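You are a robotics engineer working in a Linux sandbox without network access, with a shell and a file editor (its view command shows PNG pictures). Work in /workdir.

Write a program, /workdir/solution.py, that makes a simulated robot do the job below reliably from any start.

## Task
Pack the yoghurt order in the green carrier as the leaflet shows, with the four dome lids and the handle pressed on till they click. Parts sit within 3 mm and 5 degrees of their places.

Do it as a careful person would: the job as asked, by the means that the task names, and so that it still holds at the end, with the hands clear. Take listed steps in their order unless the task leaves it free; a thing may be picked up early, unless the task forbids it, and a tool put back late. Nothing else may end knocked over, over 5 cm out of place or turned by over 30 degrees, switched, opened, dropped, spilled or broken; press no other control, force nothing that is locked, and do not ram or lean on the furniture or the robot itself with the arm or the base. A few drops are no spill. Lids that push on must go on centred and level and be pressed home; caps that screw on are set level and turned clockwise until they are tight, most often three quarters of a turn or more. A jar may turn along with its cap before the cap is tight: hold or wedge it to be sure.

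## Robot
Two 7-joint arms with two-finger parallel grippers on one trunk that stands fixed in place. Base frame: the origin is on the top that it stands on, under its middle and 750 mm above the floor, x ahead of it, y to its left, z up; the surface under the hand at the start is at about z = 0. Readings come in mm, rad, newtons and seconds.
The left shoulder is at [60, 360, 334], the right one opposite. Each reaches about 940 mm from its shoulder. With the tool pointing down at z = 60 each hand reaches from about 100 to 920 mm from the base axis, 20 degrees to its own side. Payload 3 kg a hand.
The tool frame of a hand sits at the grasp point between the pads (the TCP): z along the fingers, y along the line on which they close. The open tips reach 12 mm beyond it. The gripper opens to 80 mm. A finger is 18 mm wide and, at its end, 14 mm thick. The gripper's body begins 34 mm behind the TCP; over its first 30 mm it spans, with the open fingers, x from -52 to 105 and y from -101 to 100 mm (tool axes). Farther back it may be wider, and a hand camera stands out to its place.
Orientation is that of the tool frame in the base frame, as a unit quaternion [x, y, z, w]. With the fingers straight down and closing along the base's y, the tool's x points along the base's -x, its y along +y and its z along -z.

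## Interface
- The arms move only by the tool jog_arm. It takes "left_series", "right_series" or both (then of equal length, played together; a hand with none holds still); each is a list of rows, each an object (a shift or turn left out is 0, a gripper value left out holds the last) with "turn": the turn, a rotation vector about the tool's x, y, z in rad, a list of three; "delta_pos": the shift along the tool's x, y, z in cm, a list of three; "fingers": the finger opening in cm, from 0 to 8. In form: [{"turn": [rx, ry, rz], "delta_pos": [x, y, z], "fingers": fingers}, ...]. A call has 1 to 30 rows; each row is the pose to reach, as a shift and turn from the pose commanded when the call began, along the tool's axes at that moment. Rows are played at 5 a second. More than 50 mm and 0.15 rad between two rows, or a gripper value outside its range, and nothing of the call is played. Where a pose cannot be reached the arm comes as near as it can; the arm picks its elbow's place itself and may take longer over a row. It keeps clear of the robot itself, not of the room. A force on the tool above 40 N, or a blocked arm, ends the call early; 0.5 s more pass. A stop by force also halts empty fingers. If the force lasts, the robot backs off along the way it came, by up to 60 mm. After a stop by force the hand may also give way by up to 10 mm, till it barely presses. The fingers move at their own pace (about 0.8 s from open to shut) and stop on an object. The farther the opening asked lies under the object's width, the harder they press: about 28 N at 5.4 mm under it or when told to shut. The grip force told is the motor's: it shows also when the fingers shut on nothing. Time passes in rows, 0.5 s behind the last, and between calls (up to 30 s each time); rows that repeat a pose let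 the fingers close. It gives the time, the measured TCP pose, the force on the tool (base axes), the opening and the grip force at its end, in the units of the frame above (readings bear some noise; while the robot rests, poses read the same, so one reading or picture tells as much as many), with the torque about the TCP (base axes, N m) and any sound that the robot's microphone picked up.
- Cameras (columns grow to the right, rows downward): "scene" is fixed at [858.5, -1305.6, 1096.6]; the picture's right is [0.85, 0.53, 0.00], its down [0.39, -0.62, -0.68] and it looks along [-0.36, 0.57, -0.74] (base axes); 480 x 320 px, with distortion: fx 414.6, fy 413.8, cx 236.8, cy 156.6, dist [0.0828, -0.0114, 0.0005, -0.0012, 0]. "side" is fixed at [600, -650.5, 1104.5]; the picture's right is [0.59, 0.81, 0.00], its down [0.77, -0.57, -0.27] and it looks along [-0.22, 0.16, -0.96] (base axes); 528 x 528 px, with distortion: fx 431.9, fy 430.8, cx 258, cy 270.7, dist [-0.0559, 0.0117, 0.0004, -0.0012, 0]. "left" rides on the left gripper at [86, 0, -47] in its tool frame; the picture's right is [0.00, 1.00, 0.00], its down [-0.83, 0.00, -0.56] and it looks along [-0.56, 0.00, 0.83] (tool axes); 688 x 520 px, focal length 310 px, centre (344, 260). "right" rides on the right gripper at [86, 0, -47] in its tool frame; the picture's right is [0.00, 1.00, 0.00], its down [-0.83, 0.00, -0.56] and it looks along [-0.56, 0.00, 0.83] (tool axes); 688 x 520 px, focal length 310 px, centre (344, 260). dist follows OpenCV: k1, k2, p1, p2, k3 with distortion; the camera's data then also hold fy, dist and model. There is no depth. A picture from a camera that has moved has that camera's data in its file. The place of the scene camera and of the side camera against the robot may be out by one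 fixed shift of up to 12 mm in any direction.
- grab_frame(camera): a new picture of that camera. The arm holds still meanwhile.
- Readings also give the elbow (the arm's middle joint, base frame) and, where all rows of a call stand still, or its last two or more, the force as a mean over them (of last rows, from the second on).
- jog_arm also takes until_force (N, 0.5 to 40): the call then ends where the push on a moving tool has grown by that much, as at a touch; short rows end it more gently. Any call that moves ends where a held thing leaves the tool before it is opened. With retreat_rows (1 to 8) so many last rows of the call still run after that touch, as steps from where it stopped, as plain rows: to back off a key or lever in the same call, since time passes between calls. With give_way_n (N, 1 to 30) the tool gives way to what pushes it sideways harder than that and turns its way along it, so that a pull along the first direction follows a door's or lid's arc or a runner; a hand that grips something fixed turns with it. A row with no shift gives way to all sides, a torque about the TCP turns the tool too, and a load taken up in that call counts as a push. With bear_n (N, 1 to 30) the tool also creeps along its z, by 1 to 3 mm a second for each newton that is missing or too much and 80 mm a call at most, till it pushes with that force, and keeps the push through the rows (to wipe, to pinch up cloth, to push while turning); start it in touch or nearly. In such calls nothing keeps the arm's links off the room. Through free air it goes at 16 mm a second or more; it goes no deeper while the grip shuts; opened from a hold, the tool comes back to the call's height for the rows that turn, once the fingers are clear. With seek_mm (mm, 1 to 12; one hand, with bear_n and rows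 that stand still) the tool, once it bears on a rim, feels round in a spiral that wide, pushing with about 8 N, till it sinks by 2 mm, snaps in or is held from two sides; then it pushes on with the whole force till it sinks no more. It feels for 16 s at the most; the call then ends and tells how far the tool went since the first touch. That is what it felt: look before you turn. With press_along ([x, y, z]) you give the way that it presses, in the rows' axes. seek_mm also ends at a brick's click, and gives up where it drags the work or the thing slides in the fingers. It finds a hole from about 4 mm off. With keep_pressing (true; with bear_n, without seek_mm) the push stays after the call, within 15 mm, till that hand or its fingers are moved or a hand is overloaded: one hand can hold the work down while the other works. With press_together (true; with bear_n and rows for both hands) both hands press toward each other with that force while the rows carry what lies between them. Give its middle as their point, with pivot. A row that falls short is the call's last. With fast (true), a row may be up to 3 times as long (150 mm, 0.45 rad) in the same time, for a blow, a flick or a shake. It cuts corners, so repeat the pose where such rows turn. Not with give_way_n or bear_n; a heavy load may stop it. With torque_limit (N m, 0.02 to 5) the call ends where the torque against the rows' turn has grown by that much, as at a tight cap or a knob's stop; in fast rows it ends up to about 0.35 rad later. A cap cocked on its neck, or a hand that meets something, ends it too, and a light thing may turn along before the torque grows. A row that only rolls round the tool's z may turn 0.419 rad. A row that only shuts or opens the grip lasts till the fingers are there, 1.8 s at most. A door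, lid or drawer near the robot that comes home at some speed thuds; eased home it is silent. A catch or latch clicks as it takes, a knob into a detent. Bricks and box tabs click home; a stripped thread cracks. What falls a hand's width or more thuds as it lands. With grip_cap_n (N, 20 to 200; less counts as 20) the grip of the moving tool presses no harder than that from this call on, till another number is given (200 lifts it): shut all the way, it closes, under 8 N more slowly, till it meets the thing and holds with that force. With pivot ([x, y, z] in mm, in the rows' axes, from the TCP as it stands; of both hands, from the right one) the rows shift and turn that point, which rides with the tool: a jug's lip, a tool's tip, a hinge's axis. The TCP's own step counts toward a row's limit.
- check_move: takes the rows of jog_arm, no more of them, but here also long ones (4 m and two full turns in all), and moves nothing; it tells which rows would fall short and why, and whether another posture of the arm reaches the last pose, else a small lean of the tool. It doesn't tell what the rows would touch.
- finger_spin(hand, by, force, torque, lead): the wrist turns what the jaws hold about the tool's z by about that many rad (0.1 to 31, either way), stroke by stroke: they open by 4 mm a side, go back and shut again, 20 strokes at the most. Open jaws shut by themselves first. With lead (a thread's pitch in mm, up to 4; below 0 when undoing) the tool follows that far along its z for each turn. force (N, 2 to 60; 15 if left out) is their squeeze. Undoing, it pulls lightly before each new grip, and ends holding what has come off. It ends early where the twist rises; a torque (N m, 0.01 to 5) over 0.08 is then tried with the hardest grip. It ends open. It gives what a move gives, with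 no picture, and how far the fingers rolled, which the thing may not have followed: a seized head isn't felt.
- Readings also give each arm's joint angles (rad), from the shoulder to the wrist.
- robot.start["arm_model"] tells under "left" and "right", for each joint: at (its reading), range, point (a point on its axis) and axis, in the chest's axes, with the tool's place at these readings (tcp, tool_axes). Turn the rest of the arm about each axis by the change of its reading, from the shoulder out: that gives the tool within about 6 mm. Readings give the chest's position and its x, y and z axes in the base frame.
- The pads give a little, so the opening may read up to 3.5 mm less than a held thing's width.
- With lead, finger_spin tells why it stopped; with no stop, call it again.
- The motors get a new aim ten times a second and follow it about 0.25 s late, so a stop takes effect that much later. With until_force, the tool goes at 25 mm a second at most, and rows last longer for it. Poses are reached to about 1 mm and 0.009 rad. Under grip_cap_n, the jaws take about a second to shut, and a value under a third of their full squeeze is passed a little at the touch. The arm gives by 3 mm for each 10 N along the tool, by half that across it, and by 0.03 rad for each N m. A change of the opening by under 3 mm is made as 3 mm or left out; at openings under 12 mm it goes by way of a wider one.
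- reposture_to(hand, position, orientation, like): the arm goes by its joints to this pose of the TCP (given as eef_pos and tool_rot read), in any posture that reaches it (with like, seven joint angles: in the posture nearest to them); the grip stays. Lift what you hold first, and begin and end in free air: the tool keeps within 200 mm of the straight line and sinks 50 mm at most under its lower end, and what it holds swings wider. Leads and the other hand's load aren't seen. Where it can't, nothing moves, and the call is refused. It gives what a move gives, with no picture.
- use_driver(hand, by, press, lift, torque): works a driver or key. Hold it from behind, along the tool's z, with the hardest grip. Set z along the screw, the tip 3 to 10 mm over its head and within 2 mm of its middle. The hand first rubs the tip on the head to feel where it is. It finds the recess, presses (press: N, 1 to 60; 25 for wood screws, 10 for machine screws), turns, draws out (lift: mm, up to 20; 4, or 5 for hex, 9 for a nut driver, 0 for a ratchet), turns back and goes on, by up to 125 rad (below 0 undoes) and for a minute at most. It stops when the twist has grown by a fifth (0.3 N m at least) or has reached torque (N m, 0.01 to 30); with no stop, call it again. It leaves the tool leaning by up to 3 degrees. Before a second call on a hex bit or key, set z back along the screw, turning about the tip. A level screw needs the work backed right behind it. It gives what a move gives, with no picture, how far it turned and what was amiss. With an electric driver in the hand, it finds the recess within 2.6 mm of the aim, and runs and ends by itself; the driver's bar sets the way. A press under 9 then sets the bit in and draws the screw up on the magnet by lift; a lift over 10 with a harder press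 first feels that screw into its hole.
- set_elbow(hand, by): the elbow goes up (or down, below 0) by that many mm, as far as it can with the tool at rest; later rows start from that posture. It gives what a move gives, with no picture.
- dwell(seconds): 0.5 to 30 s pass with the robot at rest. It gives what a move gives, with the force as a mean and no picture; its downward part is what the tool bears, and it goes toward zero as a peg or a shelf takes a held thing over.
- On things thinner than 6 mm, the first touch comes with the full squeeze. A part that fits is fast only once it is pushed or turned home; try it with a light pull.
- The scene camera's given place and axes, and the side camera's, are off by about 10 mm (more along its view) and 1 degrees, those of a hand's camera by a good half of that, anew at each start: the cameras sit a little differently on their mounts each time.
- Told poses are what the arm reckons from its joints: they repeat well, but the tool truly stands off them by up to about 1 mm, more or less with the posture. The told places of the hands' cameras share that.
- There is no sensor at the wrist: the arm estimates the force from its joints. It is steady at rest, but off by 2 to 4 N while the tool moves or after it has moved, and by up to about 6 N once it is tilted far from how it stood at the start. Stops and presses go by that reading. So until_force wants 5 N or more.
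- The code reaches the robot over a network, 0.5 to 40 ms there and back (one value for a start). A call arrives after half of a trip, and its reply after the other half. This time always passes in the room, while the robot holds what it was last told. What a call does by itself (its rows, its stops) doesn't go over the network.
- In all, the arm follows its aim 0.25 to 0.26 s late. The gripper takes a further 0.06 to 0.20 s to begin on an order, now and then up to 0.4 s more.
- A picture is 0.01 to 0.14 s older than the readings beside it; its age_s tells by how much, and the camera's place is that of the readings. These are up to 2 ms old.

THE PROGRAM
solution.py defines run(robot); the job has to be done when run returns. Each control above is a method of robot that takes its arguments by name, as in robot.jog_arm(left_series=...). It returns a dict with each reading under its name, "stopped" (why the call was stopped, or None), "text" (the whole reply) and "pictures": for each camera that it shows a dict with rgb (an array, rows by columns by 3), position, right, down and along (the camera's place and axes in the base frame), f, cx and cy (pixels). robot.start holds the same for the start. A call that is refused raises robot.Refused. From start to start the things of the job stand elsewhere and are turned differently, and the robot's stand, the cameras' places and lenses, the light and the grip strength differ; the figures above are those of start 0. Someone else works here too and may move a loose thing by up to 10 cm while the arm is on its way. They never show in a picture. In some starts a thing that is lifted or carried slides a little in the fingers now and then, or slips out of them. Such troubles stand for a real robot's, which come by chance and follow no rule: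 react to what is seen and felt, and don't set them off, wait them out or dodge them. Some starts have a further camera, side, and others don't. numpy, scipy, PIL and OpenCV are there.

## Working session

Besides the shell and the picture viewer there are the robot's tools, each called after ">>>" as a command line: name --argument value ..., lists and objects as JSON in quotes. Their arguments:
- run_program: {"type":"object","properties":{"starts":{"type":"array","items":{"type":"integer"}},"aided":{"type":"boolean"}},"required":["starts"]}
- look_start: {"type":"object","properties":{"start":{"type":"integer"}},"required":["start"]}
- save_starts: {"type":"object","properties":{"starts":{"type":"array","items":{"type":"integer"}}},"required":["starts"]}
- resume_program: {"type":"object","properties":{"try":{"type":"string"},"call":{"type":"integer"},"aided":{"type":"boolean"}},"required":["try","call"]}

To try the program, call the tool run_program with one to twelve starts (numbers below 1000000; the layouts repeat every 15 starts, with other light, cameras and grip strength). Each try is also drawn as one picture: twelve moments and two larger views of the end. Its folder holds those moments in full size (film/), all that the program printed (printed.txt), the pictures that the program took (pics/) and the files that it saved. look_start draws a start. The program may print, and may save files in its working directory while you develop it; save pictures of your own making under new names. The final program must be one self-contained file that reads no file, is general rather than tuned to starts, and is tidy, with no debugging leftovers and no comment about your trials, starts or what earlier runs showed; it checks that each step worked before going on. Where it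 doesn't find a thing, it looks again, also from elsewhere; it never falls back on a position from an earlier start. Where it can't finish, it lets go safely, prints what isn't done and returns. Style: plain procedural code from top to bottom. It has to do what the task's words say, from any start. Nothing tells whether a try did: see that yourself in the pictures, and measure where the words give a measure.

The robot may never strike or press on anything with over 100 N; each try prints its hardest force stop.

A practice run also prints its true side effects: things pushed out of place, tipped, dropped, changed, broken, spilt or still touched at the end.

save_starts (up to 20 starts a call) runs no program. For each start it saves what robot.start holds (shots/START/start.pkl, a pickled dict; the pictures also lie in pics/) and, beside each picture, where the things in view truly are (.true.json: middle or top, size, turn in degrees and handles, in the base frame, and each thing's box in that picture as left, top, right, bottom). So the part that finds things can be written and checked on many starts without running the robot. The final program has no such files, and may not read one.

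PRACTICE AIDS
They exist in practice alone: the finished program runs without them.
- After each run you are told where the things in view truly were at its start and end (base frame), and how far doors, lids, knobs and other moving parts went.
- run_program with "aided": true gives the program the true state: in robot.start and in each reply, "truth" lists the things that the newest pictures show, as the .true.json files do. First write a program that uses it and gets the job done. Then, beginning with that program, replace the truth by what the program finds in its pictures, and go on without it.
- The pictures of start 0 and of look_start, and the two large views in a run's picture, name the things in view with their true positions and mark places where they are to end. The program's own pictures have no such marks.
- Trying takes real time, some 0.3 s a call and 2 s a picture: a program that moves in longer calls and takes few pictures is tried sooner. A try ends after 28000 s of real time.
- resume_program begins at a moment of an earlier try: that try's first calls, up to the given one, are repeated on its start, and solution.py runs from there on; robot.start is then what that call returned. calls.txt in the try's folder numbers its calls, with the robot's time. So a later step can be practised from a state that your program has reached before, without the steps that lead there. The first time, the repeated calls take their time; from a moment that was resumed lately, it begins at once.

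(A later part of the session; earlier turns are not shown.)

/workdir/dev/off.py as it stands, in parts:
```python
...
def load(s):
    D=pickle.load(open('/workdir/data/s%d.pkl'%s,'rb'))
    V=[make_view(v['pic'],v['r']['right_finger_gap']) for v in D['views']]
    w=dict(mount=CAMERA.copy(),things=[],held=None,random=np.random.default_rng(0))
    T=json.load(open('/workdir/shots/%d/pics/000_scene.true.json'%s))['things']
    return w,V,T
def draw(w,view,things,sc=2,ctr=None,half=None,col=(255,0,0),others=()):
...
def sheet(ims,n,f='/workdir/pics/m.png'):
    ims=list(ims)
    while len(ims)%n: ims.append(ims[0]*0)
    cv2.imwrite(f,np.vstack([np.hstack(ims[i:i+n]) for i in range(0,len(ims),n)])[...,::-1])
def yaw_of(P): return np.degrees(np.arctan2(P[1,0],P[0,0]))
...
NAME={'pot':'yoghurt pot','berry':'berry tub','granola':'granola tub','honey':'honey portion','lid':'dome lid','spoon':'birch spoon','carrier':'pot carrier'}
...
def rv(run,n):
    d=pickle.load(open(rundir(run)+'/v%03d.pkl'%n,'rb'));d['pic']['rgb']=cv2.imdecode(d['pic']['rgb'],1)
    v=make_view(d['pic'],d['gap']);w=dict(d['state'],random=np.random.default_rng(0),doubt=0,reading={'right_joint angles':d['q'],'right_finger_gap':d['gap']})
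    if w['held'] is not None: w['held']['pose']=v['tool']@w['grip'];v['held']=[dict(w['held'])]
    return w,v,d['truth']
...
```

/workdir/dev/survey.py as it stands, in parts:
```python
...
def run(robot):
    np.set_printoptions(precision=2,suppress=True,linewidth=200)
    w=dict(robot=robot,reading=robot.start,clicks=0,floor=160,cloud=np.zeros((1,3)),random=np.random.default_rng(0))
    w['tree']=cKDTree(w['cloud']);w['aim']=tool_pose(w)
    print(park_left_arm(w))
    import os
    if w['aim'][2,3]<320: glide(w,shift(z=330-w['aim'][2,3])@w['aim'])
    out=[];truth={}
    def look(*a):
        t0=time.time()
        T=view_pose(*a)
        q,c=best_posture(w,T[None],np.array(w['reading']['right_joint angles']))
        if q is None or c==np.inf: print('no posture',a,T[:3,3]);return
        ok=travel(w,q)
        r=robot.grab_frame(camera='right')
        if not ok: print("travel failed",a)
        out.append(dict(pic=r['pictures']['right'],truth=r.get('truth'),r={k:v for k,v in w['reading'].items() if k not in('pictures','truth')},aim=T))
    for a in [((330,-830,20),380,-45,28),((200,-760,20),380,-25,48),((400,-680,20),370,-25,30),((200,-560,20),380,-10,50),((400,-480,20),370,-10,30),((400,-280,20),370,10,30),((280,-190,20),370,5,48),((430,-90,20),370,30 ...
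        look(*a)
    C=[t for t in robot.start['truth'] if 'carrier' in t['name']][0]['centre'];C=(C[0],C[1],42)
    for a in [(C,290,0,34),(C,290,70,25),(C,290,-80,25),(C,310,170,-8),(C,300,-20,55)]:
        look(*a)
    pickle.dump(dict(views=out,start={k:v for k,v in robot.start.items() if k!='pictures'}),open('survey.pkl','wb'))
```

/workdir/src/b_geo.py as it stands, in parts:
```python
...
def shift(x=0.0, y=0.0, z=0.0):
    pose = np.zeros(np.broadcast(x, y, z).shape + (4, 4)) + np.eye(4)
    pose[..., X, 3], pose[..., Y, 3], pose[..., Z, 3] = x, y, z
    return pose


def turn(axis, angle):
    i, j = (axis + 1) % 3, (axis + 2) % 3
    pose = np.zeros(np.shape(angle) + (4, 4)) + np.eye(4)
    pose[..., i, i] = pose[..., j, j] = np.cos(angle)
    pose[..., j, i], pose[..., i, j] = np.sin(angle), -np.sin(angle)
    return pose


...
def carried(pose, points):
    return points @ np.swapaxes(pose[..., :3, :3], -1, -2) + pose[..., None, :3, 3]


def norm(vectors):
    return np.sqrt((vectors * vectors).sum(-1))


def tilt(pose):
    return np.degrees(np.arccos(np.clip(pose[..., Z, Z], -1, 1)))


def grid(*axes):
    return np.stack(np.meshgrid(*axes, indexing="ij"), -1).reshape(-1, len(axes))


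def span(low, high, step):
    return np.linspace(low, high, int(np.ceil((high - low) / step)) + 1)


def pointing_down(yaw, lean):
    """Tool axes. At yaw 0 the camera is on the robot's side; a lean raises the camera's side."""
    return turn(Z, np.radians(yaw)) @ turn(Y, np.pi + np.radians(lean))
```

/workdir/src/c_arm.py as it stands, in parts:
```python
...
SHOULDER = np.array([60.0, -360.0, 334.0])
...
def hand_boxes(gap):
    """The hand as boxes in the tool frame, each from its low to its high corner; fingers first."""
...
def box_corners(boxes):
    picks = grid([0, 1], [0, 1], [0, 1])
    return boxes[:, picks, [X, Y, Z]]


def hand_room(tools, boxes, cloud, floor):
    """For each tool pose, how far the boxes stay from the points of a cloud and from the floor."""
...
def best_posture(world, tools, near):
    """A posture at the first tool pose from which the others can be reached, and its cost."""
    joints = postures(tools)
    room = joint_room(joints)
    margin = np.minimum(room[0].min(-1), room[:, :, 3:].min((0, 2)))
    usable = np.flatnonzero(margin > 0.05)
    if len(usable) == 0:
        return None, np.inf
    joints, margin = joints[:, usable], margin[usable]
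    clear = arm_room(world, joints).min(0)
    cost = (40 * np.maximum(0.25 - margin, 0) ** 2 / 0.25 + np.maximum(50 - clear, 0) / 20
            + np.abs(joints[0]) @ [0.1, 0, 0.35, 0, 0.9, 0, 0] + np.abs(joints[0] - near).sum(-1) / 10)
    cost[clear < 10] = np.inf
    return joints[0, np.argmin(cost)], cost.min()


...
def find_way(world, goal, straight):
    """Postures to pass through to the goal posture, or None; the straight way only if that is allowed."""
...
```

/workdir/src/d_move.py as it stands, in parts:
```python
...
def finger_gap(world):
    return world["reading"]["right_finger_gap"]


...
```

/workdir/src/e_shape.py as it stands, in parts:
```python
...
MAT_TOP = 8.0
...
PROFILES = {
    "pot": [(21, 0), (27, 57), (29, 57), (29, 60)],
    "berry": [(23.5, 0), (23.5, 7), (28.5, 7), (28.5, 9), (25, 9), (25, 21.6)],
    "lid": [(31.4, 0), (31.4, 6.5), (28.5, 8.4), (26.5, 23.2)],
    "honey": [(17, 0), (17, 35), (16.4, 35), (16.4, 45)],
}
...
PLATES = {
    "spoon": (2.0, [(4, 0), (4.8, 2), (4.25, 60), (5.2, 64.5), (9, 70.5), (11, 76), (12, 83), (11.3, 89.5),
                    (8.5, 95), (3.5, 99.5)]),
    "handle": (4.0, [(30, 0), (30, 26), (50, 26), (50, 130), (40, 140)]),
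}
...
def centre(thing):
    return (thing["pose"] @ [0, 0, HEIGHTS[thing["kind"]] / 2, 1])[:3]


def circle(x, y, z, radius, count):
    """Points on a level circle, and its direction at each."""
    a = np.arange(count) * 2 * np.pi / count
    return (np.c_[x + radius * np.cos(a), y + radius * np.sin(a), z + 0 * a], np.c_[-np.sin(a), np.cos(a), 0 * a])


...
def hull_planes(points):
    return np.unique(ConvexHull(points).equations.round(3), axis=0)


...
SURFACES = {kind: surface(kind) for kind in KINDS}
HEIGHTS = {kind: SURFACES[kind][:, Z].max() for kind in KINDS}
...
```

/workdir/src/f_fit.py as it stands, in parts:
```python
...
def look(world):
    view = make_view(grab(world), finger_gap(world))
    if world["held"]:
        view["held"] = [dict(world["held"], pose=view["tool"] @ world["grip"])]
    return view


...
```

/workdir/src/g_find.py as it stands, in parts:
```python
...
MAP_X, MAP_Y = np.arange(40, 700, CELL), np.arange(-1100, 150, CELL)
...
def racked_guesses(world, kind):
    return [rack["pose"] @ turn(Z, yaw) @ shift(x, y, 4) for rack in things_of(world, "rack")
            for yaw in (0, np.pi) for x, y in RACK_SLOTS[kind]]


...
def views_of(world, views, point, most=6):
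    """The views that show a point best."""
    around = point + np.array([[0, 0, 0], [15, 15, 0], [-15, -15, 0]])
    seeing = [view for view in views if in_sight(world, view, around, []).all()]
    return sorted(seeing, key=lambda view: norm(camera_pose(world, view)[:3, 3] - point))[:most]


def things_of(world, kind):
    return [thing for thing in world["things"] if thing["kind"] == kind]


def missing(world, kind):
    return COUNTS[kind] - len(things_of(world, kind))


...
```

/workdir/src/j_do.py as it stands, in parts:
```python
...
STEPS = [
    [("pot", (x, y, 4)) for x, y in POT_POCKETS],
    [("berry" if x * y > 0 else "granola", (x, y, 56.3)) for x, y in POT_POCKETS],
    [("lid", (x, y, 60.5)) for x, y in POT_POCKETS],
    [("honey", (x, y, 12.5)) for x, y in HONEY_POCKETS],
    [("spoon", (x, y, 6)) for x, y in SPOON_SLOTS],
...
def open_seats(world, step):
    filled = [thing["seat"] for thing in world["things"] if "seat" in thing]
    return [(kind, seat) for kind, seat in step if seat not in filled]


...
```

```bash
cd /workdir; grep -E "confirm|pressed|inserted|gripped|snap" runs/007_start5/log.txt | cut -c1-150 | head -66 | sed 's/stopped in row//; s/(right hand): the force on the tool changed by as much as was asked; the commanded pose now l/F/'
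```

```text
 129.1 c80 gripped 56.20
 139.9 c88 inserted -0.22 [0.4, -0.9, -0.2] 56.20
 143.7 c91 confirm 0.61 106 [-0.1 -0.8  0.2] 0.45 err [ 0.1 -0.1  0.4] tilt 0
 207.1 c135 gripped 53.80
 217.7 c143 inserted 0.76 [-0.6, -1.1, 0.7] 53.80
 221.6 c146 confirm 0.56 122 [-0.1  0.4  0.9] 0.52 err [-0.2 -0.1  0.8] tilt 0
 233.2 c153 gripped 53.50
 243.9 c161 inserted 0.40 [1.3, 0.0, -0.9] 53.50
 247.8 c164 confirm 0.57 127 [ 0.3 -0.   0.5] 0.34 err [-0.3 -0.   0.3] tilt 0
 263.1 c171 gripped 53.80
 291.0 c187 inserted 2.36 [-0.2, -0.1, 3.4] 53.80
 294.9 c190 confirm 0.56 122 [-0.3  0.   0.7] 0.19 err [-0.2 -0.4  0.7] tilt 0
 306.8 c197 gripped 49.80
 315.6 c206 inserted 0.09 [0.0, -1.3, 1.2] 49.80
 318.6 c209 confirm 0.49 108 [0.3 1.2 0.8] 0.20 err [-0.5  0.2  1.4] tilt 0
 328.7 c216 gripped 49.50
 338.1 c225 inserted -0.09 [0.4, -0.8, 2.1] 49.50
 341.1 c228 confirm 0.44 69 [-0.5 -0.8 -0.9] 1.93 err [ 0.5 -0.2 -0.6] tilt 0
 350.9 c235 gripped 49.80
 359.1 c243 inserted -0.13 [1.0, 0.3, 2.6] 49.50
 362.1 c246 confirm 0.49 76 [-1.1 -0.8 -0.7] 1.72 err [ 0.1  0.1 -0.7] tilt 0
 406.1 c284 gripped 49.80
 415.2 c293 inserted 0.03 [1.2, -0.6, 1.0] 49.80
 418.1 c296 confirm 0.44 98 [0.9 1.  0.2] 0.98 err [-0.2  1.   0.6] tilt 0
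 429.2 c303 gripped 52.00
 439.6 c312 inserted 4.29 [-0.4, 0.4, 2.4] 59.00
 442.0 c313 pressed 4.09 [-0.6, -0.1, 3.0] 59.00
 448.5 c319 inserted 3.64 [-1.2, -1.6, 5.2] 59.00
 451.0 c320    !  10 (right hand): the force on the tool changed by as much as was asked; the commanded pose now  snap [  6.9   0.6 -11.
 451.0 c320 pressed 1.94 [1.0, -0.7, 3.5] 59.20
 455.1 c323 confirm 0.64 139 [0.5 1.3 2.4] 1.86 
 464.9 c330 gripped 51.00
 474.8 c339 inserted 2.87 [-0.1, -0.8, 2.2] 58.20
 477.5 c340    !  11 (right hand): the force on the tool changed by as much as was asked; the commanded pose now  snap [  1.   -0.3 -12.
 477.5 c340 pressed 1.27 [-0.5, -0.4, 4.5] 58.20
 481.0 c343 confirm 0.65 119 [1.3 0.6 2.9] 1.00 err [-0.7  0.2  1. ] tilt 0
 491.0 c350 gripped 52.00
 501.5 c358 inserted 2.95 [-0.3, -1.4, 1.7] 59.80
 504.5 c359    !  12 (right hand): the force on the tool changed by as much as was asked; the commanded pose now  snap [ -0.2   0.5 -12.
 504.5 c359 pressed 1.25 [0.6, -0.7, 2.3] 59.80
 507.9 c362 confirm 0.68 115 [-0.5  1.   2.5] 0.67 
 518.4 c369 gripped 53.00
 529.1 c377 inserted 5.81 [1.5, -0.5, 3.0] 60.20
 531.9 c378 pressed 4.51 [1.1, -1.9, 1.3] 60.20
 538.2 c384 inserted 3.67 [0.1, -0.5, 2.1] 60.20
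 541.1 c385    !  12 (right hand): the force on the tool changed by as much as was asked; the commanded pose now  snap [  1.5   0.2 -12.
 541.1 c385 pressed 1.87 [0.5, -2.1, 3.6] 60.20
 544.3 c388 confirm 0.66 118 [0.9 0.9 2.6] 0.95 
 573.5 c395 gripped 33.20
 665.9 c431 gripped 33.20
 720.7 c454 inserted -0.11 [1.6, -3.1, 1.7] 33.20
 724.0 c457 confirm 0.68 105 [-0.8  0.3  1.2] 0.34 err [ 0.8 -0.5  0.5] tilt 0
 735.5 c464 gripped 33.20
 748.7 c473 inserted 0.02 [0.5, -0.1, 1.2] 33.20
 752.4 c476 confirm 0.64 95 [ 1.2 -0.4  0.5] 0.93 err [0.3 0.6 0.2] tilt 0
 766.0 c484 gripped 23.00
 772.8 c492 inserted 14.26 [-1.3, -2.0, 1.3] 23.00
 777.7 c498 inserted 13.70 [0.8, -2.9, 3.1] 23.00
 782.3 c504 inserted 13.88 [0.0, -1.8, 2.4] 23.00
 787.0 c510 inserted 13.84 [0.2, -1.9, 2.3] 23.00
 814.0 c527 inserted 13.23 [0.7, -1.5, 2.8] 23.00
 818.6 c533 inserted 12.74 [-0.4, -1.1, 1.9] 23.00
 823.6 c539 inserted 12.87 [-0.7, -1.9, 0.5] 23.00
 828.5 c545 inserted 12.76 [-1.4, -2.0, 2.4] 23.00
 894.1 c598 gripped 23.00
 901.4 c606 inserted 13.19 [-0.5, -0.5, 3.0] 23.00
```

```bash
cd /workdir; cat > src/h_plan.py <<'E'
# ---------------------------------------------------------------- planning grips and ways

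# Ways to grip a part: the turn about its axis, how high over its foot the fingertips end, its width
# there, the opening to take it with, and a cost.
GRIPS = {
    "pot": [(0, 35, 54, 76, 0)],
    "berry": [(0, 11, 50, 70, 0)],
    "granola": [(0, 11, 50, 70, 0)],
    "lid": [(0, 10.5, 58, 78, 0)],
    "honey": [(0, 26, 33, 54, 0), (0, 33, 33, 54, 1)],
    "spoon": [(90, 75, 23, 36, 0), (0, 80, 2, 20, 3)],
    "handle": [(0, 118, 4, 24, 0)],
}
LEANS = (0, 10, -10, 20, -20, 30, -30, 40, 50, 60, 70, 80, 90)

# How deep a part goes into its seat, and how far short of that it may be let go.
SEAT_DEPTH = {"pot": 30, "berry": 8, "granola": 8, "lid": 18, "honey": 22, "spoon": 28, "handle": 26}
DROPS = {"pot": (0, 8), "honey": (0, 6, 12), "spoon": (0, 8, 16)}
PICK_HOVER, PLACE_HOVER, LOOSE = 60, 25, 9


def refresh_obstacles(world):
    world["cloud"] = cloud_of([thing for thing in world["things"] if thing is not world["held"]])
    world["tree"] = cKDTree(world["cloud"])


def cloud_of(things):
    """Points on the things and on the arm's own foot."""
    foot = [circle(*SHOULDER[:2], z, 72, 30)[0] for z in span(0, 260, 16)]
    return np.vstack(foot + [carried(thing["pose"], SURFACES[thing["kind"]]) for thing in things])


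def moving_boxes(world):
    boxes = hand_boxes(finger_gap(world))
    if world["held"] is None:
        return boxes
    points = carried(world["in_hand"], SURFACES[world["held"]["kind"]])
    return np.concatenate([boxes, [[points.min(0), points.max(0)]]])


def spins(kind):
    """The turns about its own axis after which a part looks the same."""
    return turn(Z, np.radians(np.arange(0, 360, 180 if kind in PLATES else 15)))


def grips(kind):
    """The grips on a part, cheapest first, each with the tool's pose in the part's frame."""
    found = []
    for yaw, tips, width, opening, cost in GRIPS[kind]:
        for lean in LEANS:
            level = tips + 12 * np.cos(np.radians(lean)) + 9 * abs(np.sin(np.radians(lean)))
            edge_on = (yaw == 90 and 35 < lean < 85) * (2 if lean < 45 else 12)
            found += [dict(pose=shift(z=level) @ pointing_down(yaw, lean) @ shift(z=-back), width=width, opening=opening,
                           cost=cost + abs(lean - 3) / 20 + back / 5 + edge_on) for back in (0, 7)[:1 + (lean > 45)]]
    return sorted(found, key=lambda grip: grip["cost"])


def levelled(part):
    """A part's pose; a round one is turned about its axis till its y is level."""
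    pose = part["pose"]
    return pose if part["kind"] in PLATES else pose @ turn(Z, np.arctan2(pose[Z, Y], pose[Z, X]))


def raised(tools, height):
    """Tool poses moved upward, as far as that goes without a shift along the line of closing."""
    up = [0, 0, 1] - tools[..., Z, Y, None] * tools[..., :3, Y]
    return shift(*np.moveaxis(height * up / norm(up)[..., None], -1, 0)) @ tools


def best_reach(world, tools, gap, hover, cloud, floor, limit):
    """Of some tool poses the one best reached from above: its cost, index and hover posture."""
    boxes = hand_boxes(gap)
    lowest = carried(tools, box_corners(boxes).reshape(-1, 3))[..., Z].min(-1)
    cloud = cloud[norm(cloud - tools[0, :3, 3]) < 420]
    best = limit, None, None
    for i in np.flatnonzero((lowest > floor + 1) & (tilt(tools) > 105) & (np.abs(tools[:, Z, Y]) < 0.5)):
        if hand_room(tools[i], boxes, cloud, -np.inf) < 1.5:
            continue
        path = np.array([raised(tools[i], share * hover) for share in (1, 0.5, 0.25, 0)])
        joints, cost = best_posture(world, path[[0, 3]], world["reading"]["right_joint angles"])
        if cost < best[0]:
            room = hand_room(path, boxes, cloud, -np.inf).min()
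            cost += max(12 - room, 0) ** 2 / 20 + world["random"].uniform(0, world["doubt"])
            if room > 1.5 and cost < best[0]:
                best = cost, i, joints
    return best


def plan_pick(world, part, grip, limit):
    tools = levelled(part) @ spins(part["kind"]) @ grip["pose"]
    cloud = cloud_of([thing for thing in world["things"] if thing is not part])
    cost, i, joints = best_reach(world, tools, grip["opening"], PICK_HOVER, cloud, MAT_TOP, limit)
    return None if i is None else dict(cost=cost, part=part, grip=grip, tool=tools[i], joints=joints)


def plan_place(world, part, grip, goals, limit):
    """The best way to bring a part, held like this, to one of the goals."""
    kind, best = part["kind"], None
    for goal in goals:
        seated = "seat" in goal
        cloud = cloud_of([thing for thing in world["things"] if thing is not part and not (seated and (
            thing["kind"] == "carrier" or norm(thing["pose"][:2, 3] - goal["pose"][:2, 3]) < 10))])
        floor = MAT_TOP + HEIGHTS["carrier"] * seated
        for drop in DROPS.get(kind, (0,)) if seated else (0,):
            poses = shift(z=drop) @ goal["pose"] @ spins(kind) @ goal.get("lean", np.eye(4))
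            hover = SEAT_DEPTH[kind] - drop + PLACE_HOVER if seated else PICK_HOVER
            extra = goal.get("cost", 0) + drop / 5
            if extra < limit:
                cost, i, joints = best_reach(world, poses @ grip["pose"], grip["width"] + LOOSE, hover, cloud, floor,
                                             limit - extra)
                if i is not None:
                    limit = cost + extra
                    best = dict(cost=limit, goal=goal, pose=poses[i], drop=drop, hover=hover, joints=joints)
    return best


def plan_transfer(world, parts, goals):
    """The best pick of one of the parts that lets it be brought to one of the goals."""
    best, limit = None, 40
    for grip in grips(parts[0]["kind"]):
        place = grip["cost"] + 1 < limit and plan_place(world, parts[0], grip, goals, limit - grip["cost"] - 0.5)
        for part in parts if place else []:
            pick = plan_pick(world, part, grip, limit - grip["cost"] - place["cost"])
            if pick:
                limit = grip["cost"] + pick["cost"] + place["cost"]
                best = dict(pick, place=place, cost=limit)
    return best


def spare_spots(world, part):
    """Goals on the free mat, where a part can be left to be taken again with a better grip."""
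    others = cKDTree(cloud_of([thing for thing in world["things"] if thing is not part])[:, :2])
    spots = grid(MAP_X[::8], MAP_Y[::8])
    spots = spots[(spots @ world["mat"][:, :2].T + world["mat"][:, 2]).max(1) < -25]
    worth = np.minimum(others.query(spots)[0], 130) - np.abs(norm(spots - SHOULDER[:2]) - 480) / 4
    chosen, goals = [], []
    for spot in spots[np.argsort(-worth)]:
        if len(chosen) < 3 and others.query(spot)[0] > 55 and all(norm(spot - other) > 70 for other in chosen):
            chosen.append(spot)
    for lean, cost in ((0, 0), (12, 1.5), (84 if part["kind"] == "pot" else 90, 8)):
        leaning = turn(Y, np.radians(lean)) @ shift(z=-HEIGHTS[part["kind"]] / 2)
        level = MAT_TOP - carried(leaning, SURFACES[part["kind"]])[:, Z].min()
        goals += [dict(pose=shift(*spot, level), lean=leaning, cost=cost) for spot in chosen]
    return goals


E
sed -i 's/world\["grip"\]/world["in_hand"]/' src/f_fit.py; sed -i "s/w\['grip'\]/w.get('in_hand',w.get('grip'))/" dev/off.py
cat > dev/dry.py <<'E'
exec(open('dev/off.py').read())
KIND={v:k for k,v in NAME.items()}
def dryworld(s):
    w=pickle.load(open('data/w%d.pkl'%s,'rb'));T=json.load(open('/workdir/shots/%d/pics/000_scene.true.json'%s))['things']
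    for tr in T:
        k=KIND[tr['name']]
        if missing(w,k) and min(norm(centre(t)-tr['centre']) for t in w['things'])>15: w['things'].append(dict(kind=k,pose=shift(*tr['centre'])@shift(z=-HEIGHTS[k]/2)))
    if missing(w,'handle'):
        g=min(racked_guesses(w,'handle'),key=lambda p:p[0,3]);w['things'].append(dict(kind='handle',pose=g))
    w.update(held=None,random=np.random.default_rng(0),floor=8,doubt=0,reading={'right_joint angles':[0,-.2,0,2.4,0,1,-.8],'right_finger_gap':80})
    w['mat']=hull_planes(np.vstack([carried(t["pose"], SURFACES[t["kind"]])[:, :2] for t in w["things"] if tilt(t["pose"]) < 4 and abs(t["pose"][Z, 3] - MAT_TOP) < 4]))
    return w
if __name__=='__main__':
  for s in map(int,sys.argv[1:]):
    w=dryworld(s);c=things_of(w,'carrier')[0];t0=time.time();txt='%d c(%d,%d,%d) '%(s,*c['pose'][:2,3],yaw_of(c['pose']))
    for step in STEPS:
        txt+=' '+step[0][0]+':'
        for kind,seat in sorted(step,key=lambda a:norm((c['pose']@np.r_[a[1],1])[:2]-SHOULDER[:2])):
          for rep in range(3):
            refresh_obstacles(w)
            goal=dict(seat=seat,pose=c['pose']@shift(*seat));parts=[t for t in things_of(w,kind) if 'seat' not in t]
            if not parts: break
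            p=plan_transfer(w,parts,[goal]) or (kind in PROFILES and plan_transfer(w,parts[:1],spare_spots(w,parts[0])))
            if not p:
                txt+=' NONE(r%d,%s)'%(norm(goal['pose'][:2,3]-SHOULDER[:2]),[(*centre(t)[:2].astype(int).tolist(),int(tilt(t['pose']))) for t in parts])
                parts[0].update(goal);break
            w['reading']['right_finger_gap']=p['grip']['opening']
            a=find_way(w,p['joints'],True);w['reading']['right_joint angles']=p['joints']
            w['held']=p['part'];w['in_hand']=np.linalg.inv(p['grip']['pose']);refresh_obstacles(w);w['reading']['right_finger_gap']=p['grip']['width']
            b=find_way(w,p['place']['joints'],True);w['reading']['right_joint angles']=p['place']['joints'];w['held']=None
            fl=lambda q:'F' if abs(q[4])>2 else 's' if abs(q[4])>.8 else ''
            seated='seat' in p['place']['goal']
            if p['cost']>4.5 or not a or not b or not seated:
                txt+=' [%.0f l%.0f%s d%d %s%s/%s%s%s]'%(p['cost'],180-tilt(p['grip']['pose']),'face'*(p['grip']['width']==2),p['place']['drop'],len(a) if a else 'X',fl(p['joints']),len(b) if b else 'X',fl(p['place']['joints']),'' if seated else ' ASIDE t%d'%tilt(p['place']['pose']))
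            if seated: p['part'].update(goal);break
            p['part']['pose']=p['place']['pose'] if tilt(p['place']['pose'])>45 else shift(*p['place']['pose'][:2,3],8)
    print(txt,'%.0f s'%(time.time()-t0),flush=True)
E
export OMP_NUM_THREADS=1; (python3 dev/dry.py 0 1 2 3 4 5 6 7 > /tmp/d1.txt 2>&1 &  python3 dev/dry.py 8 9 10 11 12 13 14 > /tmp/d2.txt 2>&1; wait); cat /tmp/d1.txt /tmp/d2.txt
```

```text
0 c(363,-452,0)  pot: berry: lid: honey: [5 l10 d0 1/XF] spoon: [7 l40face d0 1/3] [9 l30 d16 1/2s] [8 l20 d16 1/2] [6 l30 d16 1/2] handle: 52 s
1 c(360,-510,93)  pot: [9 l60 d8 2/3] berry: lid: honey: [6 l10 d0 1/2F] spoon: [9 l30 d16 2/3] [7 l30 d16 1/2] [8 l30 d16 1/3] [6 l30 d16 1/3] handle: [5 l60 d0 1/3] 42 s
2 c(362,-425,159)  pot: NONE(r362,[(144, -614, 80)]) berry: lid: honey: [5 l0 d0 1/XF] spoon: [7 l40face d0 2/2] [10 l40face d0 2F/2] [8 l20 d16 1/3] [6 l30 d16 1/2] handle: 73 s
3 c(315,-488,175)  pot: berry: lid: honey: [6 l0 d0 1/XF] NONE(r381,[(466, 22, 87)]) spoon: [10 l50face d0 3/1] [10 l30 d16 1/3s] [9 l30 d16 1/2] [8 l30 d16 3/3] handle: 84 s
4 c(323,-460,89)  pot: NONE(r341,[(127, -837, 81)]) berry: lid: honey: [7 l10 d0 1/3F] spoon: [10 l40 d16 2/1] [6 l30face d0 1/3] [7 l30 d16 1/2] [6 l30 d16 1/2] handle: 73 s
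5 c(370,-499,90)  pot: berry: lid: honey: spoon: [7 l30 d16 2/1] [7 l20 d16 1/2] handle: 30 s
6 c(447,-454,176)  pot: berry: lid: honey: [4 l10 d0 1/XF] spoon: [5 l20face d0 1/1] [7 l30 d16 1/3] [8 l30 d16 1/2] handle: 34 s
7 c(359,-453,91)  pot: berry: lid: honey: [6 l20 d0 1/2s] NONE(r359,[(583, -121, 92)]) spoon: [9 l30 d16 1/1] [6 l20face d0 1/3] [7 l20 d16 1/2] handle: 64 s
8 c(308,-451,90)  pot: berry: lid: honey: [6 l0 d0 1/2F] spoon: [11 l40 d16 2/2] [7 l30face d0 2/2] [8 l30 d16 1/2] [6 l30 d16 1/2] handle: 51 s
9 c(321,-449,90)  pot: NONE(r334,[(145, -732, 52)]) berry: lid: honey: [6 l0 d0 1/3F] spoon: [10 l40 d16 2/1] [6 l30face d0 1/3] [8 l30 d16 1/2] [6 l30 d16 1/2] handle: 55 s
10 c(394,-460,169)  pot: berry: lid: honey: [17 l60 d0 1/XF] NONE(r449,[(415, 21, 87)]) spoon: [7 l30face d0 3/1] [11 l30 d16 1/3s] [10 l30 d16 1/3] [8 l30 d16 1/2] handle: 77 s
11 c(361,-483,89)  pot: [6 l0 d0 1F/2] berry: lid: honey: [5 l10 d0 1/3s] spoon: [7 l30 d16 2/1] [5 l20face d0 1/2] [7 l20 d16 1/2] [5 l30 d16 1/3] handle: 46 s
12 c(370,-509,90)  pot: [8 l0 d0 3F/3] berry: lid: honey: spoon: [7 l30 d16 2/3] [5 l10face d0 1/3] [5 l20 d16 1/1] [5 l30 d16 1/3] handle: 41 s
13 c(318,-455,90)  pot: berry: lid: honey: [6 l0 d0 1/2F] [8 l60 d0 3/3] spoon: [11 l40 d16 1/1] [6 l30face d0 1/2] [8 l30 d16 1/2] [6 l30 d16 1/2] handle: 53 s
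14 c(401,-441,110)  pot: berry: lid: honey: [6 l0 d0 1/1s] spoon: [8 l30 d16 2/3] [7 l30 d16 1/2] [10 l30 d16 3/3] [9 l40 d16 1/3] handle: 41 s
```

```bash
cd /workdir; cat > dev/t21.py <<'E'
exec(open('dev/dry.py').read().split("if __name__")[0])
ims=[]
for s in (2,4,9,3,7,10):
    w=dryworld(s);_,V,T=load(s);refresh_obstacles(w)
    for t in w['things']:
        if tilt(t['pose'])>40:
            print(s,t['kind'],centre(t),'axis',t['pose'][:3,Z],'leaf',[(l['pose'][:2,3],yaw_of(l['pose']).round()) for l in things_of(w,'leaflet')])
            vs=views_of(w,V,centre(t));ims.append(draw(w,vs[0],[t],2,centre(t),100))
            txt=''
            for g in grips(t['kind']):
                p=plan_pick(w,t,g,40)
                if p: txt+=' l%.0f:%.0f%s'%(np.degrees(np.arctan2(-g['pose'][X,Z],-g['pose'][Z,Z])),p['cost']+g['cost'],'F'*int(abs(p['joints'][4])>2))
            print('    ',txt)
sheet(ims,4)
E
python3 dev/t21.py
```

```text
2 pot [ 144.4  -614.48   25.27] axis [-0.98  0.04  0.17] leaf [(array([  79.12, -740.48]), np.float64(-12.0))]
     
4 pot [ 127.3  -837.06   24.98] axis [-0.99  0.02  0.14] leaf [(array([  99.72, -703.07]), np.float64(-4.0))]
     
9 pot [ 145.87 -732.99   34.69] axis [-0.79  0.07  0.61] leaf [(array([ 123.85, -734.59]), np.float64(-1.0))]
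      l80:5 l90:7 l80:6 l90:7
3 honey [466.17  22.9   13.61] axis [ 0.01 -1.    0.04] leaf [(array([ 100.73, -763.37]), np.float64(5.0))]
     
7 honey [ 583.97 -121.8    17.04] axis [ 1.    0.03 -0.05] leaf [(array([ 144.13, -702.62]), np.float64(10.0))]
      l80:6 l90:6 l80:7 l90:7
10 honey [415.87  21.28  14.6 ] axis [-0.1   0.99  0.05] leaf [(array([  75.69, -734.86]), np.float64(-3.0))]
      l80:7 l90:7 l80:8 l90:8
10 honey [ 546.11 -226.79   16.54] axis [ 1.   -0.02  0.06] leaf [(array([  75.69, -734.86]), np.float64(-3.0))]
      l70:5 l80:6 l60:6 l90:6 l70:6 l80:7 l90:7
```

View /workdir/pics/m.png

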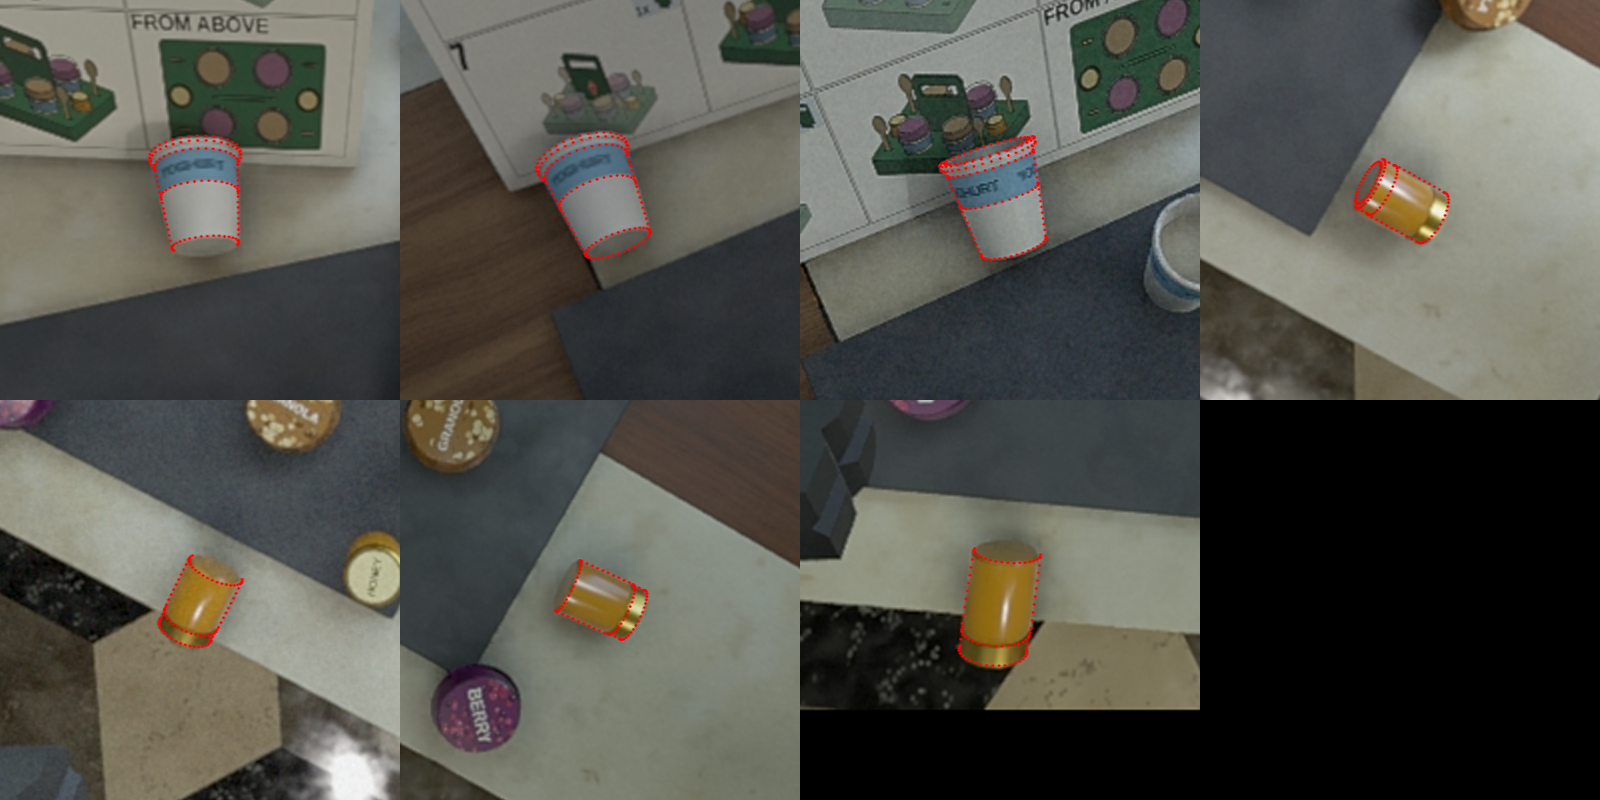

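```bash
cd /workdir; python3 - <<'E'
def sub(p,old,new):
    s=open(p).read();assert s.count(old)==1,(p,old,s.count(old));open(p,'w').write(s.replace(old,new))
def cut(p,a,b,new):
    s=open(p).read();i=s.index(a);j=s.index(b,i) if b else len(s);open(p,'w').write(s[:i]+new+s[j:])
p='src/h_plan.py'
sub(p,'LEANS = (0, 10, -10, 20, -20, 30, -30, 40, 50, 60, 70, 80, 90)\n','''
# Where on its axis a part that has fallen over may be gripped.
SIDE_LEVELS = {"pot": (44, 30), "honey": (34, 24)}
''')
cut(p,'def grips(kind):','def levelled','''def grips(part):
    """The grips on a part, cheapest first, each with the tool's pose in the part's frame."""
    kind, found = part["kind"], []
    for yaw, tips, width, opening, cost in GRIPS[kind]:
        for lean in range(-30, 71, 10):
            level = tips + 12 * np.cos(np.radians(lean)) + 9 * abs(np.sin(np.radians(lean)))
            edge_on = (yaw == 90 and lean > 35) * (2 if lean < 45 else 12)
            found.append(dict(pose=shift(z=level) @ pointing_down(yaw, lean), width=width, opening=opening,
                              cost=cost + abs(lean - 3) / 20 + edge_on))
    if kind in SIDE_LEVELS and tilt(part["pose"]) > 35:
        for level, lean, back in grid(SIDE_LEVELS[kind], [-100, -85, -70, -45, -40, 50, 55, 60, 75, 90], [0, 6]):
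            found.append(dict(found[0], pose=shift(z=level) @ pointing_down(0, lean) @ shift(z=-back),
                              cost=abs(lean) / 20 + back / 6))
    return sorted(found, key=lambda grip: grip["cost"])


''')
cut(p,'def plan_pick','def plan_transfer','''def plan_pick(world, part, grip, limit):
    tools = levelled(part) @ spins(part["kind"]) @ grip["pose"]
    cloud = cloud_of([thing for thing in world["things"] if thing is not part])
    cost, i, joints = best_reach(world, tools, grip["opening"], PICK_HOVER, cloud, MAT_TOP, limit)
    return None if i is None else dict(cost=cost, part=part, grip=grip, tool=tools[i], joints=joints)


def plan_place(world, part, grip, goals, limit):
    """The best way to bring a part, held like this, to one of the goals."""
    kind, best = part["kind"], None
    for goal in goals:
        seated = "seat" in goal
        cloud = cloud_of([thing for thing in world["things"] if thing is not part and not (seated and (
            thing["kind"] == "carrier" or norm(thing["pose"][:2, 3] - goal["poses"][0, :2, 3]) < 10))])
        floor = MAT_TOP + HEIGHTS["carrier"] * seated
        for drop in DROPS.get(kind, (0,)) if seated else (0,):
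            poses = shift(z=drop) @ goal["poses"]
            hover = SEAT_DEPTH[kind] - drop + PLACE_HOVER if seated else PICK_HOVER
            extra = goal["cost"] + drop / 5
            if extra < limit:
                cost, i, joints = best_reach(world, poses @ grip["pose"], grip["width"] + LOOSE, hover, cloud, floor,
                                             limit - extra)
                if i is not None:
                    limit = cost + extra
                    best = dict(cost=limit, goal=goal, pose=poses[i], drop=drop, hover=hover, joints=joints)
    return best


''')
cut(p,'def plan_transfer',None,'''def plan_transfer(world, part, goals, limit=40):
    """The best pick of a part that lets it be brought to one of the goals."""
    best = None
    for grip in grips(part):
        pick = grip["cost"] + 1 < limit and plan_pick(world, part, grip, limit - grip["cost"] - 0.5)
        place = pick and plan_place(world, part, grip, goals, limit - grip["cost"] - pick["cost"])
        if place:
            limit = grip["cost"] + pick["cost"] + place["cost"]
            best = dict(pick, place=place, cost=limit)
    return best


def seat_pose(world, seat):
    return things_of(world, "carrier")[0]["pose"] @ shift(*seat)


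def seat_goal(world, kind, seat):
    return dict(seat=seat, poses=seat_pose(world, seat) @ spins(kind), cost=0)


def spare_spots(world, part):
    """The middles of the roomiest free places on the mat."""
    others = cKDTree(cloud_of([thing for thing in world["things"] if thing is not part])[:, :2])
    spots = grid(MAP_X[::8], MAP_Y[::8])
    spots = spots[(spots @ world["mat"][:, :2].T + world["mat"][:, 2]).max(1) < -25]
    room = others.query(spots)[0]
    worth = np.minimum(room, 130) - np.abs(norm(spots - SHOULDER[:2]) - 480) / 4
    chosen = []
    for i in np.argsort(-worth):
        if len(chosen) < 3 and room[i] > 50 and all(norm(spots[i] - other) > 70 for other in chosen):
            chosen.append(spots[i])
    return chosen


def spare_goals(world, part):
    """Goals where a round part can be left to be taken again: on its foot, or else with its top to the arm."""
    kind, goals = part["kind"], []
    for spot in spare_spots(world, part):
        goals.append(dict(poses=shift(*spot, MAT_TOP) @ spins(kind), cost=0))
        if kind in SIDE_LEVELS:
            inward = np.arctan2(SHOULDER[Y] - spot[Y], SHOULDER[X] - spot[X])
            lying = turn(Y, np.radians(84 if kind == "pot" else 90)) @ shift(z=-HEIGHTS[kind] / 2)
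            level = MAT_TOP - carried(lying, SURFACES[kind])[:, Z].min()
            poses = shift(*spot, level) @ turn(Z, inward + np.radians([0, 30, -30, 60, -60])) @ lying
            goals.append(dict(poses=np.concatenate([poses, poses @ turn(Z, np.pi)]), cost=15))
    return goals


def plan_next(world, kind, seat):
    """The best plan to fill a seat; or else to move a part to where it can be gripped better."""
    parts = [thing for thing in things_of(world, kind) if "seat" not in thing]
    parts.sort(key=lambda part: tilt(part["pose"]) > 35)
    best = None
    for part in parts:
        best = plan_transfer(world, part, [seat_goal(world, kind, seat)], best["cost"] if best else 30) or best
    for part in parts:
        if best is None and kind in PROFILES:
            best = plan_transfer(world, part, spare_goals(world, part))
    return best


''')
sub('src/c_arm.py',"+ np.abs(joints[0]) @ [0.1, 0, 0.35, 0, 0.9, 0, 0] +","+ 5 * (np.abs(joints[0, :, 4]) > 2)\n            + np.abs(joints[0]) @ [0.1, 0, 0.35, 0, 0.9, 0, 0] +")
p='dev/dry.py'
sub(p,"p=plan_transfer(w,parts,[goal]) or (kind in PROFILES and plan_transfer(w,parts[:1],spare_spots(w,parts[0])))","p=plan_next(w,kind,seat)")
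sub(p,"180-tilt(p['grip']['pose']),","np.degrees(np.arctan2(p['grip']['pose'][Z,X],-p['grip']['pose'][Z,Z])),")
sub(p,"for step in STEPS:","for step in [STEPS[int(i)] for i in os.environ.get('ST','012345')]:\n        for t in w['things']:\n            if t['kind'] in ('pot','berry','granola','lid') and step[0][0] in ('honey','spoon','handle') and 'seat' not in t:\n                st=[s for k,s in open_seats(w,sum(STEPS,[])) if k==t['kind']][0];t.update(seat=st,pose=c['pose']@shift(*st))")
sub(p,"KIND={","import os\nKIND={")
E
export OMP_NUM_THREADS=1 ST=03; (python3 dev/dry.py 0 1 2 3 4 5 6 7 > /tmp/d1.txt 2>&1 &  python3 dev/dry.py 8 9 10 11 12 13 14 > /tmp/d2.txt 2>&1; wait); cat /tmp/d1.txt /tmp/d2.txt
```

```text
0 c(363,-452,0)  pot: honey: [10 l10 d0 2/XF] 43 s
1 c(360,-510,93)  pot: [9 l60 d8 2/3] honey: [7 l10 d0 2/3s] 33 s
Traceback (most recent call last):
  File "/workdir/dev/dry.py", line 27, in <module>
    p=plan_next(w,kind,seat)
  File "/workdir/src/h_plan.py", line 180, in plan_next
    best = plan_transfer(world, part, spare_goals(world, part))
                                      ~~~~~~~~~~~^^^^^^^^^^^^^
  File "/workdir/src/h_plan.py", line 161, in spare_goals
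    goals.append(dict(poses=shift(*spot, MAT_TOP) @ spins(kind), cost=0))
                            ~~~~~^^^^^^^^^^^^^^^^
TypeError: shift() takes from 0 to 3 positional arguments but 4 were given
8 c(308,-451,90)  pot: honey: [8 l40 d0 2/3s] 47 s
Traceback (most recent call last):
  File "/workdir/dev/dry.py", line 27, in <module>
    p=plan_next(w,kind,seat)
  File "/workdir/src/h_plan.py", line 180, in plan_next
    best = plan_transfer(world, part, spare_goals(world, part))
                                      ~~~~~~~~~~~^^^^^^^^^^^^^
  File "/workdir/src/h_plan.py", line 161, in spare_goals
    goals.append(dict(poses=shift(*spot, MAT_TOP) @ spins(kind), cost=0))
                            ~~~~~^^^^^^^^^^^^^^^^
TypeError: shift() takes from 0 to 3 positional arguments but 4 were given
```

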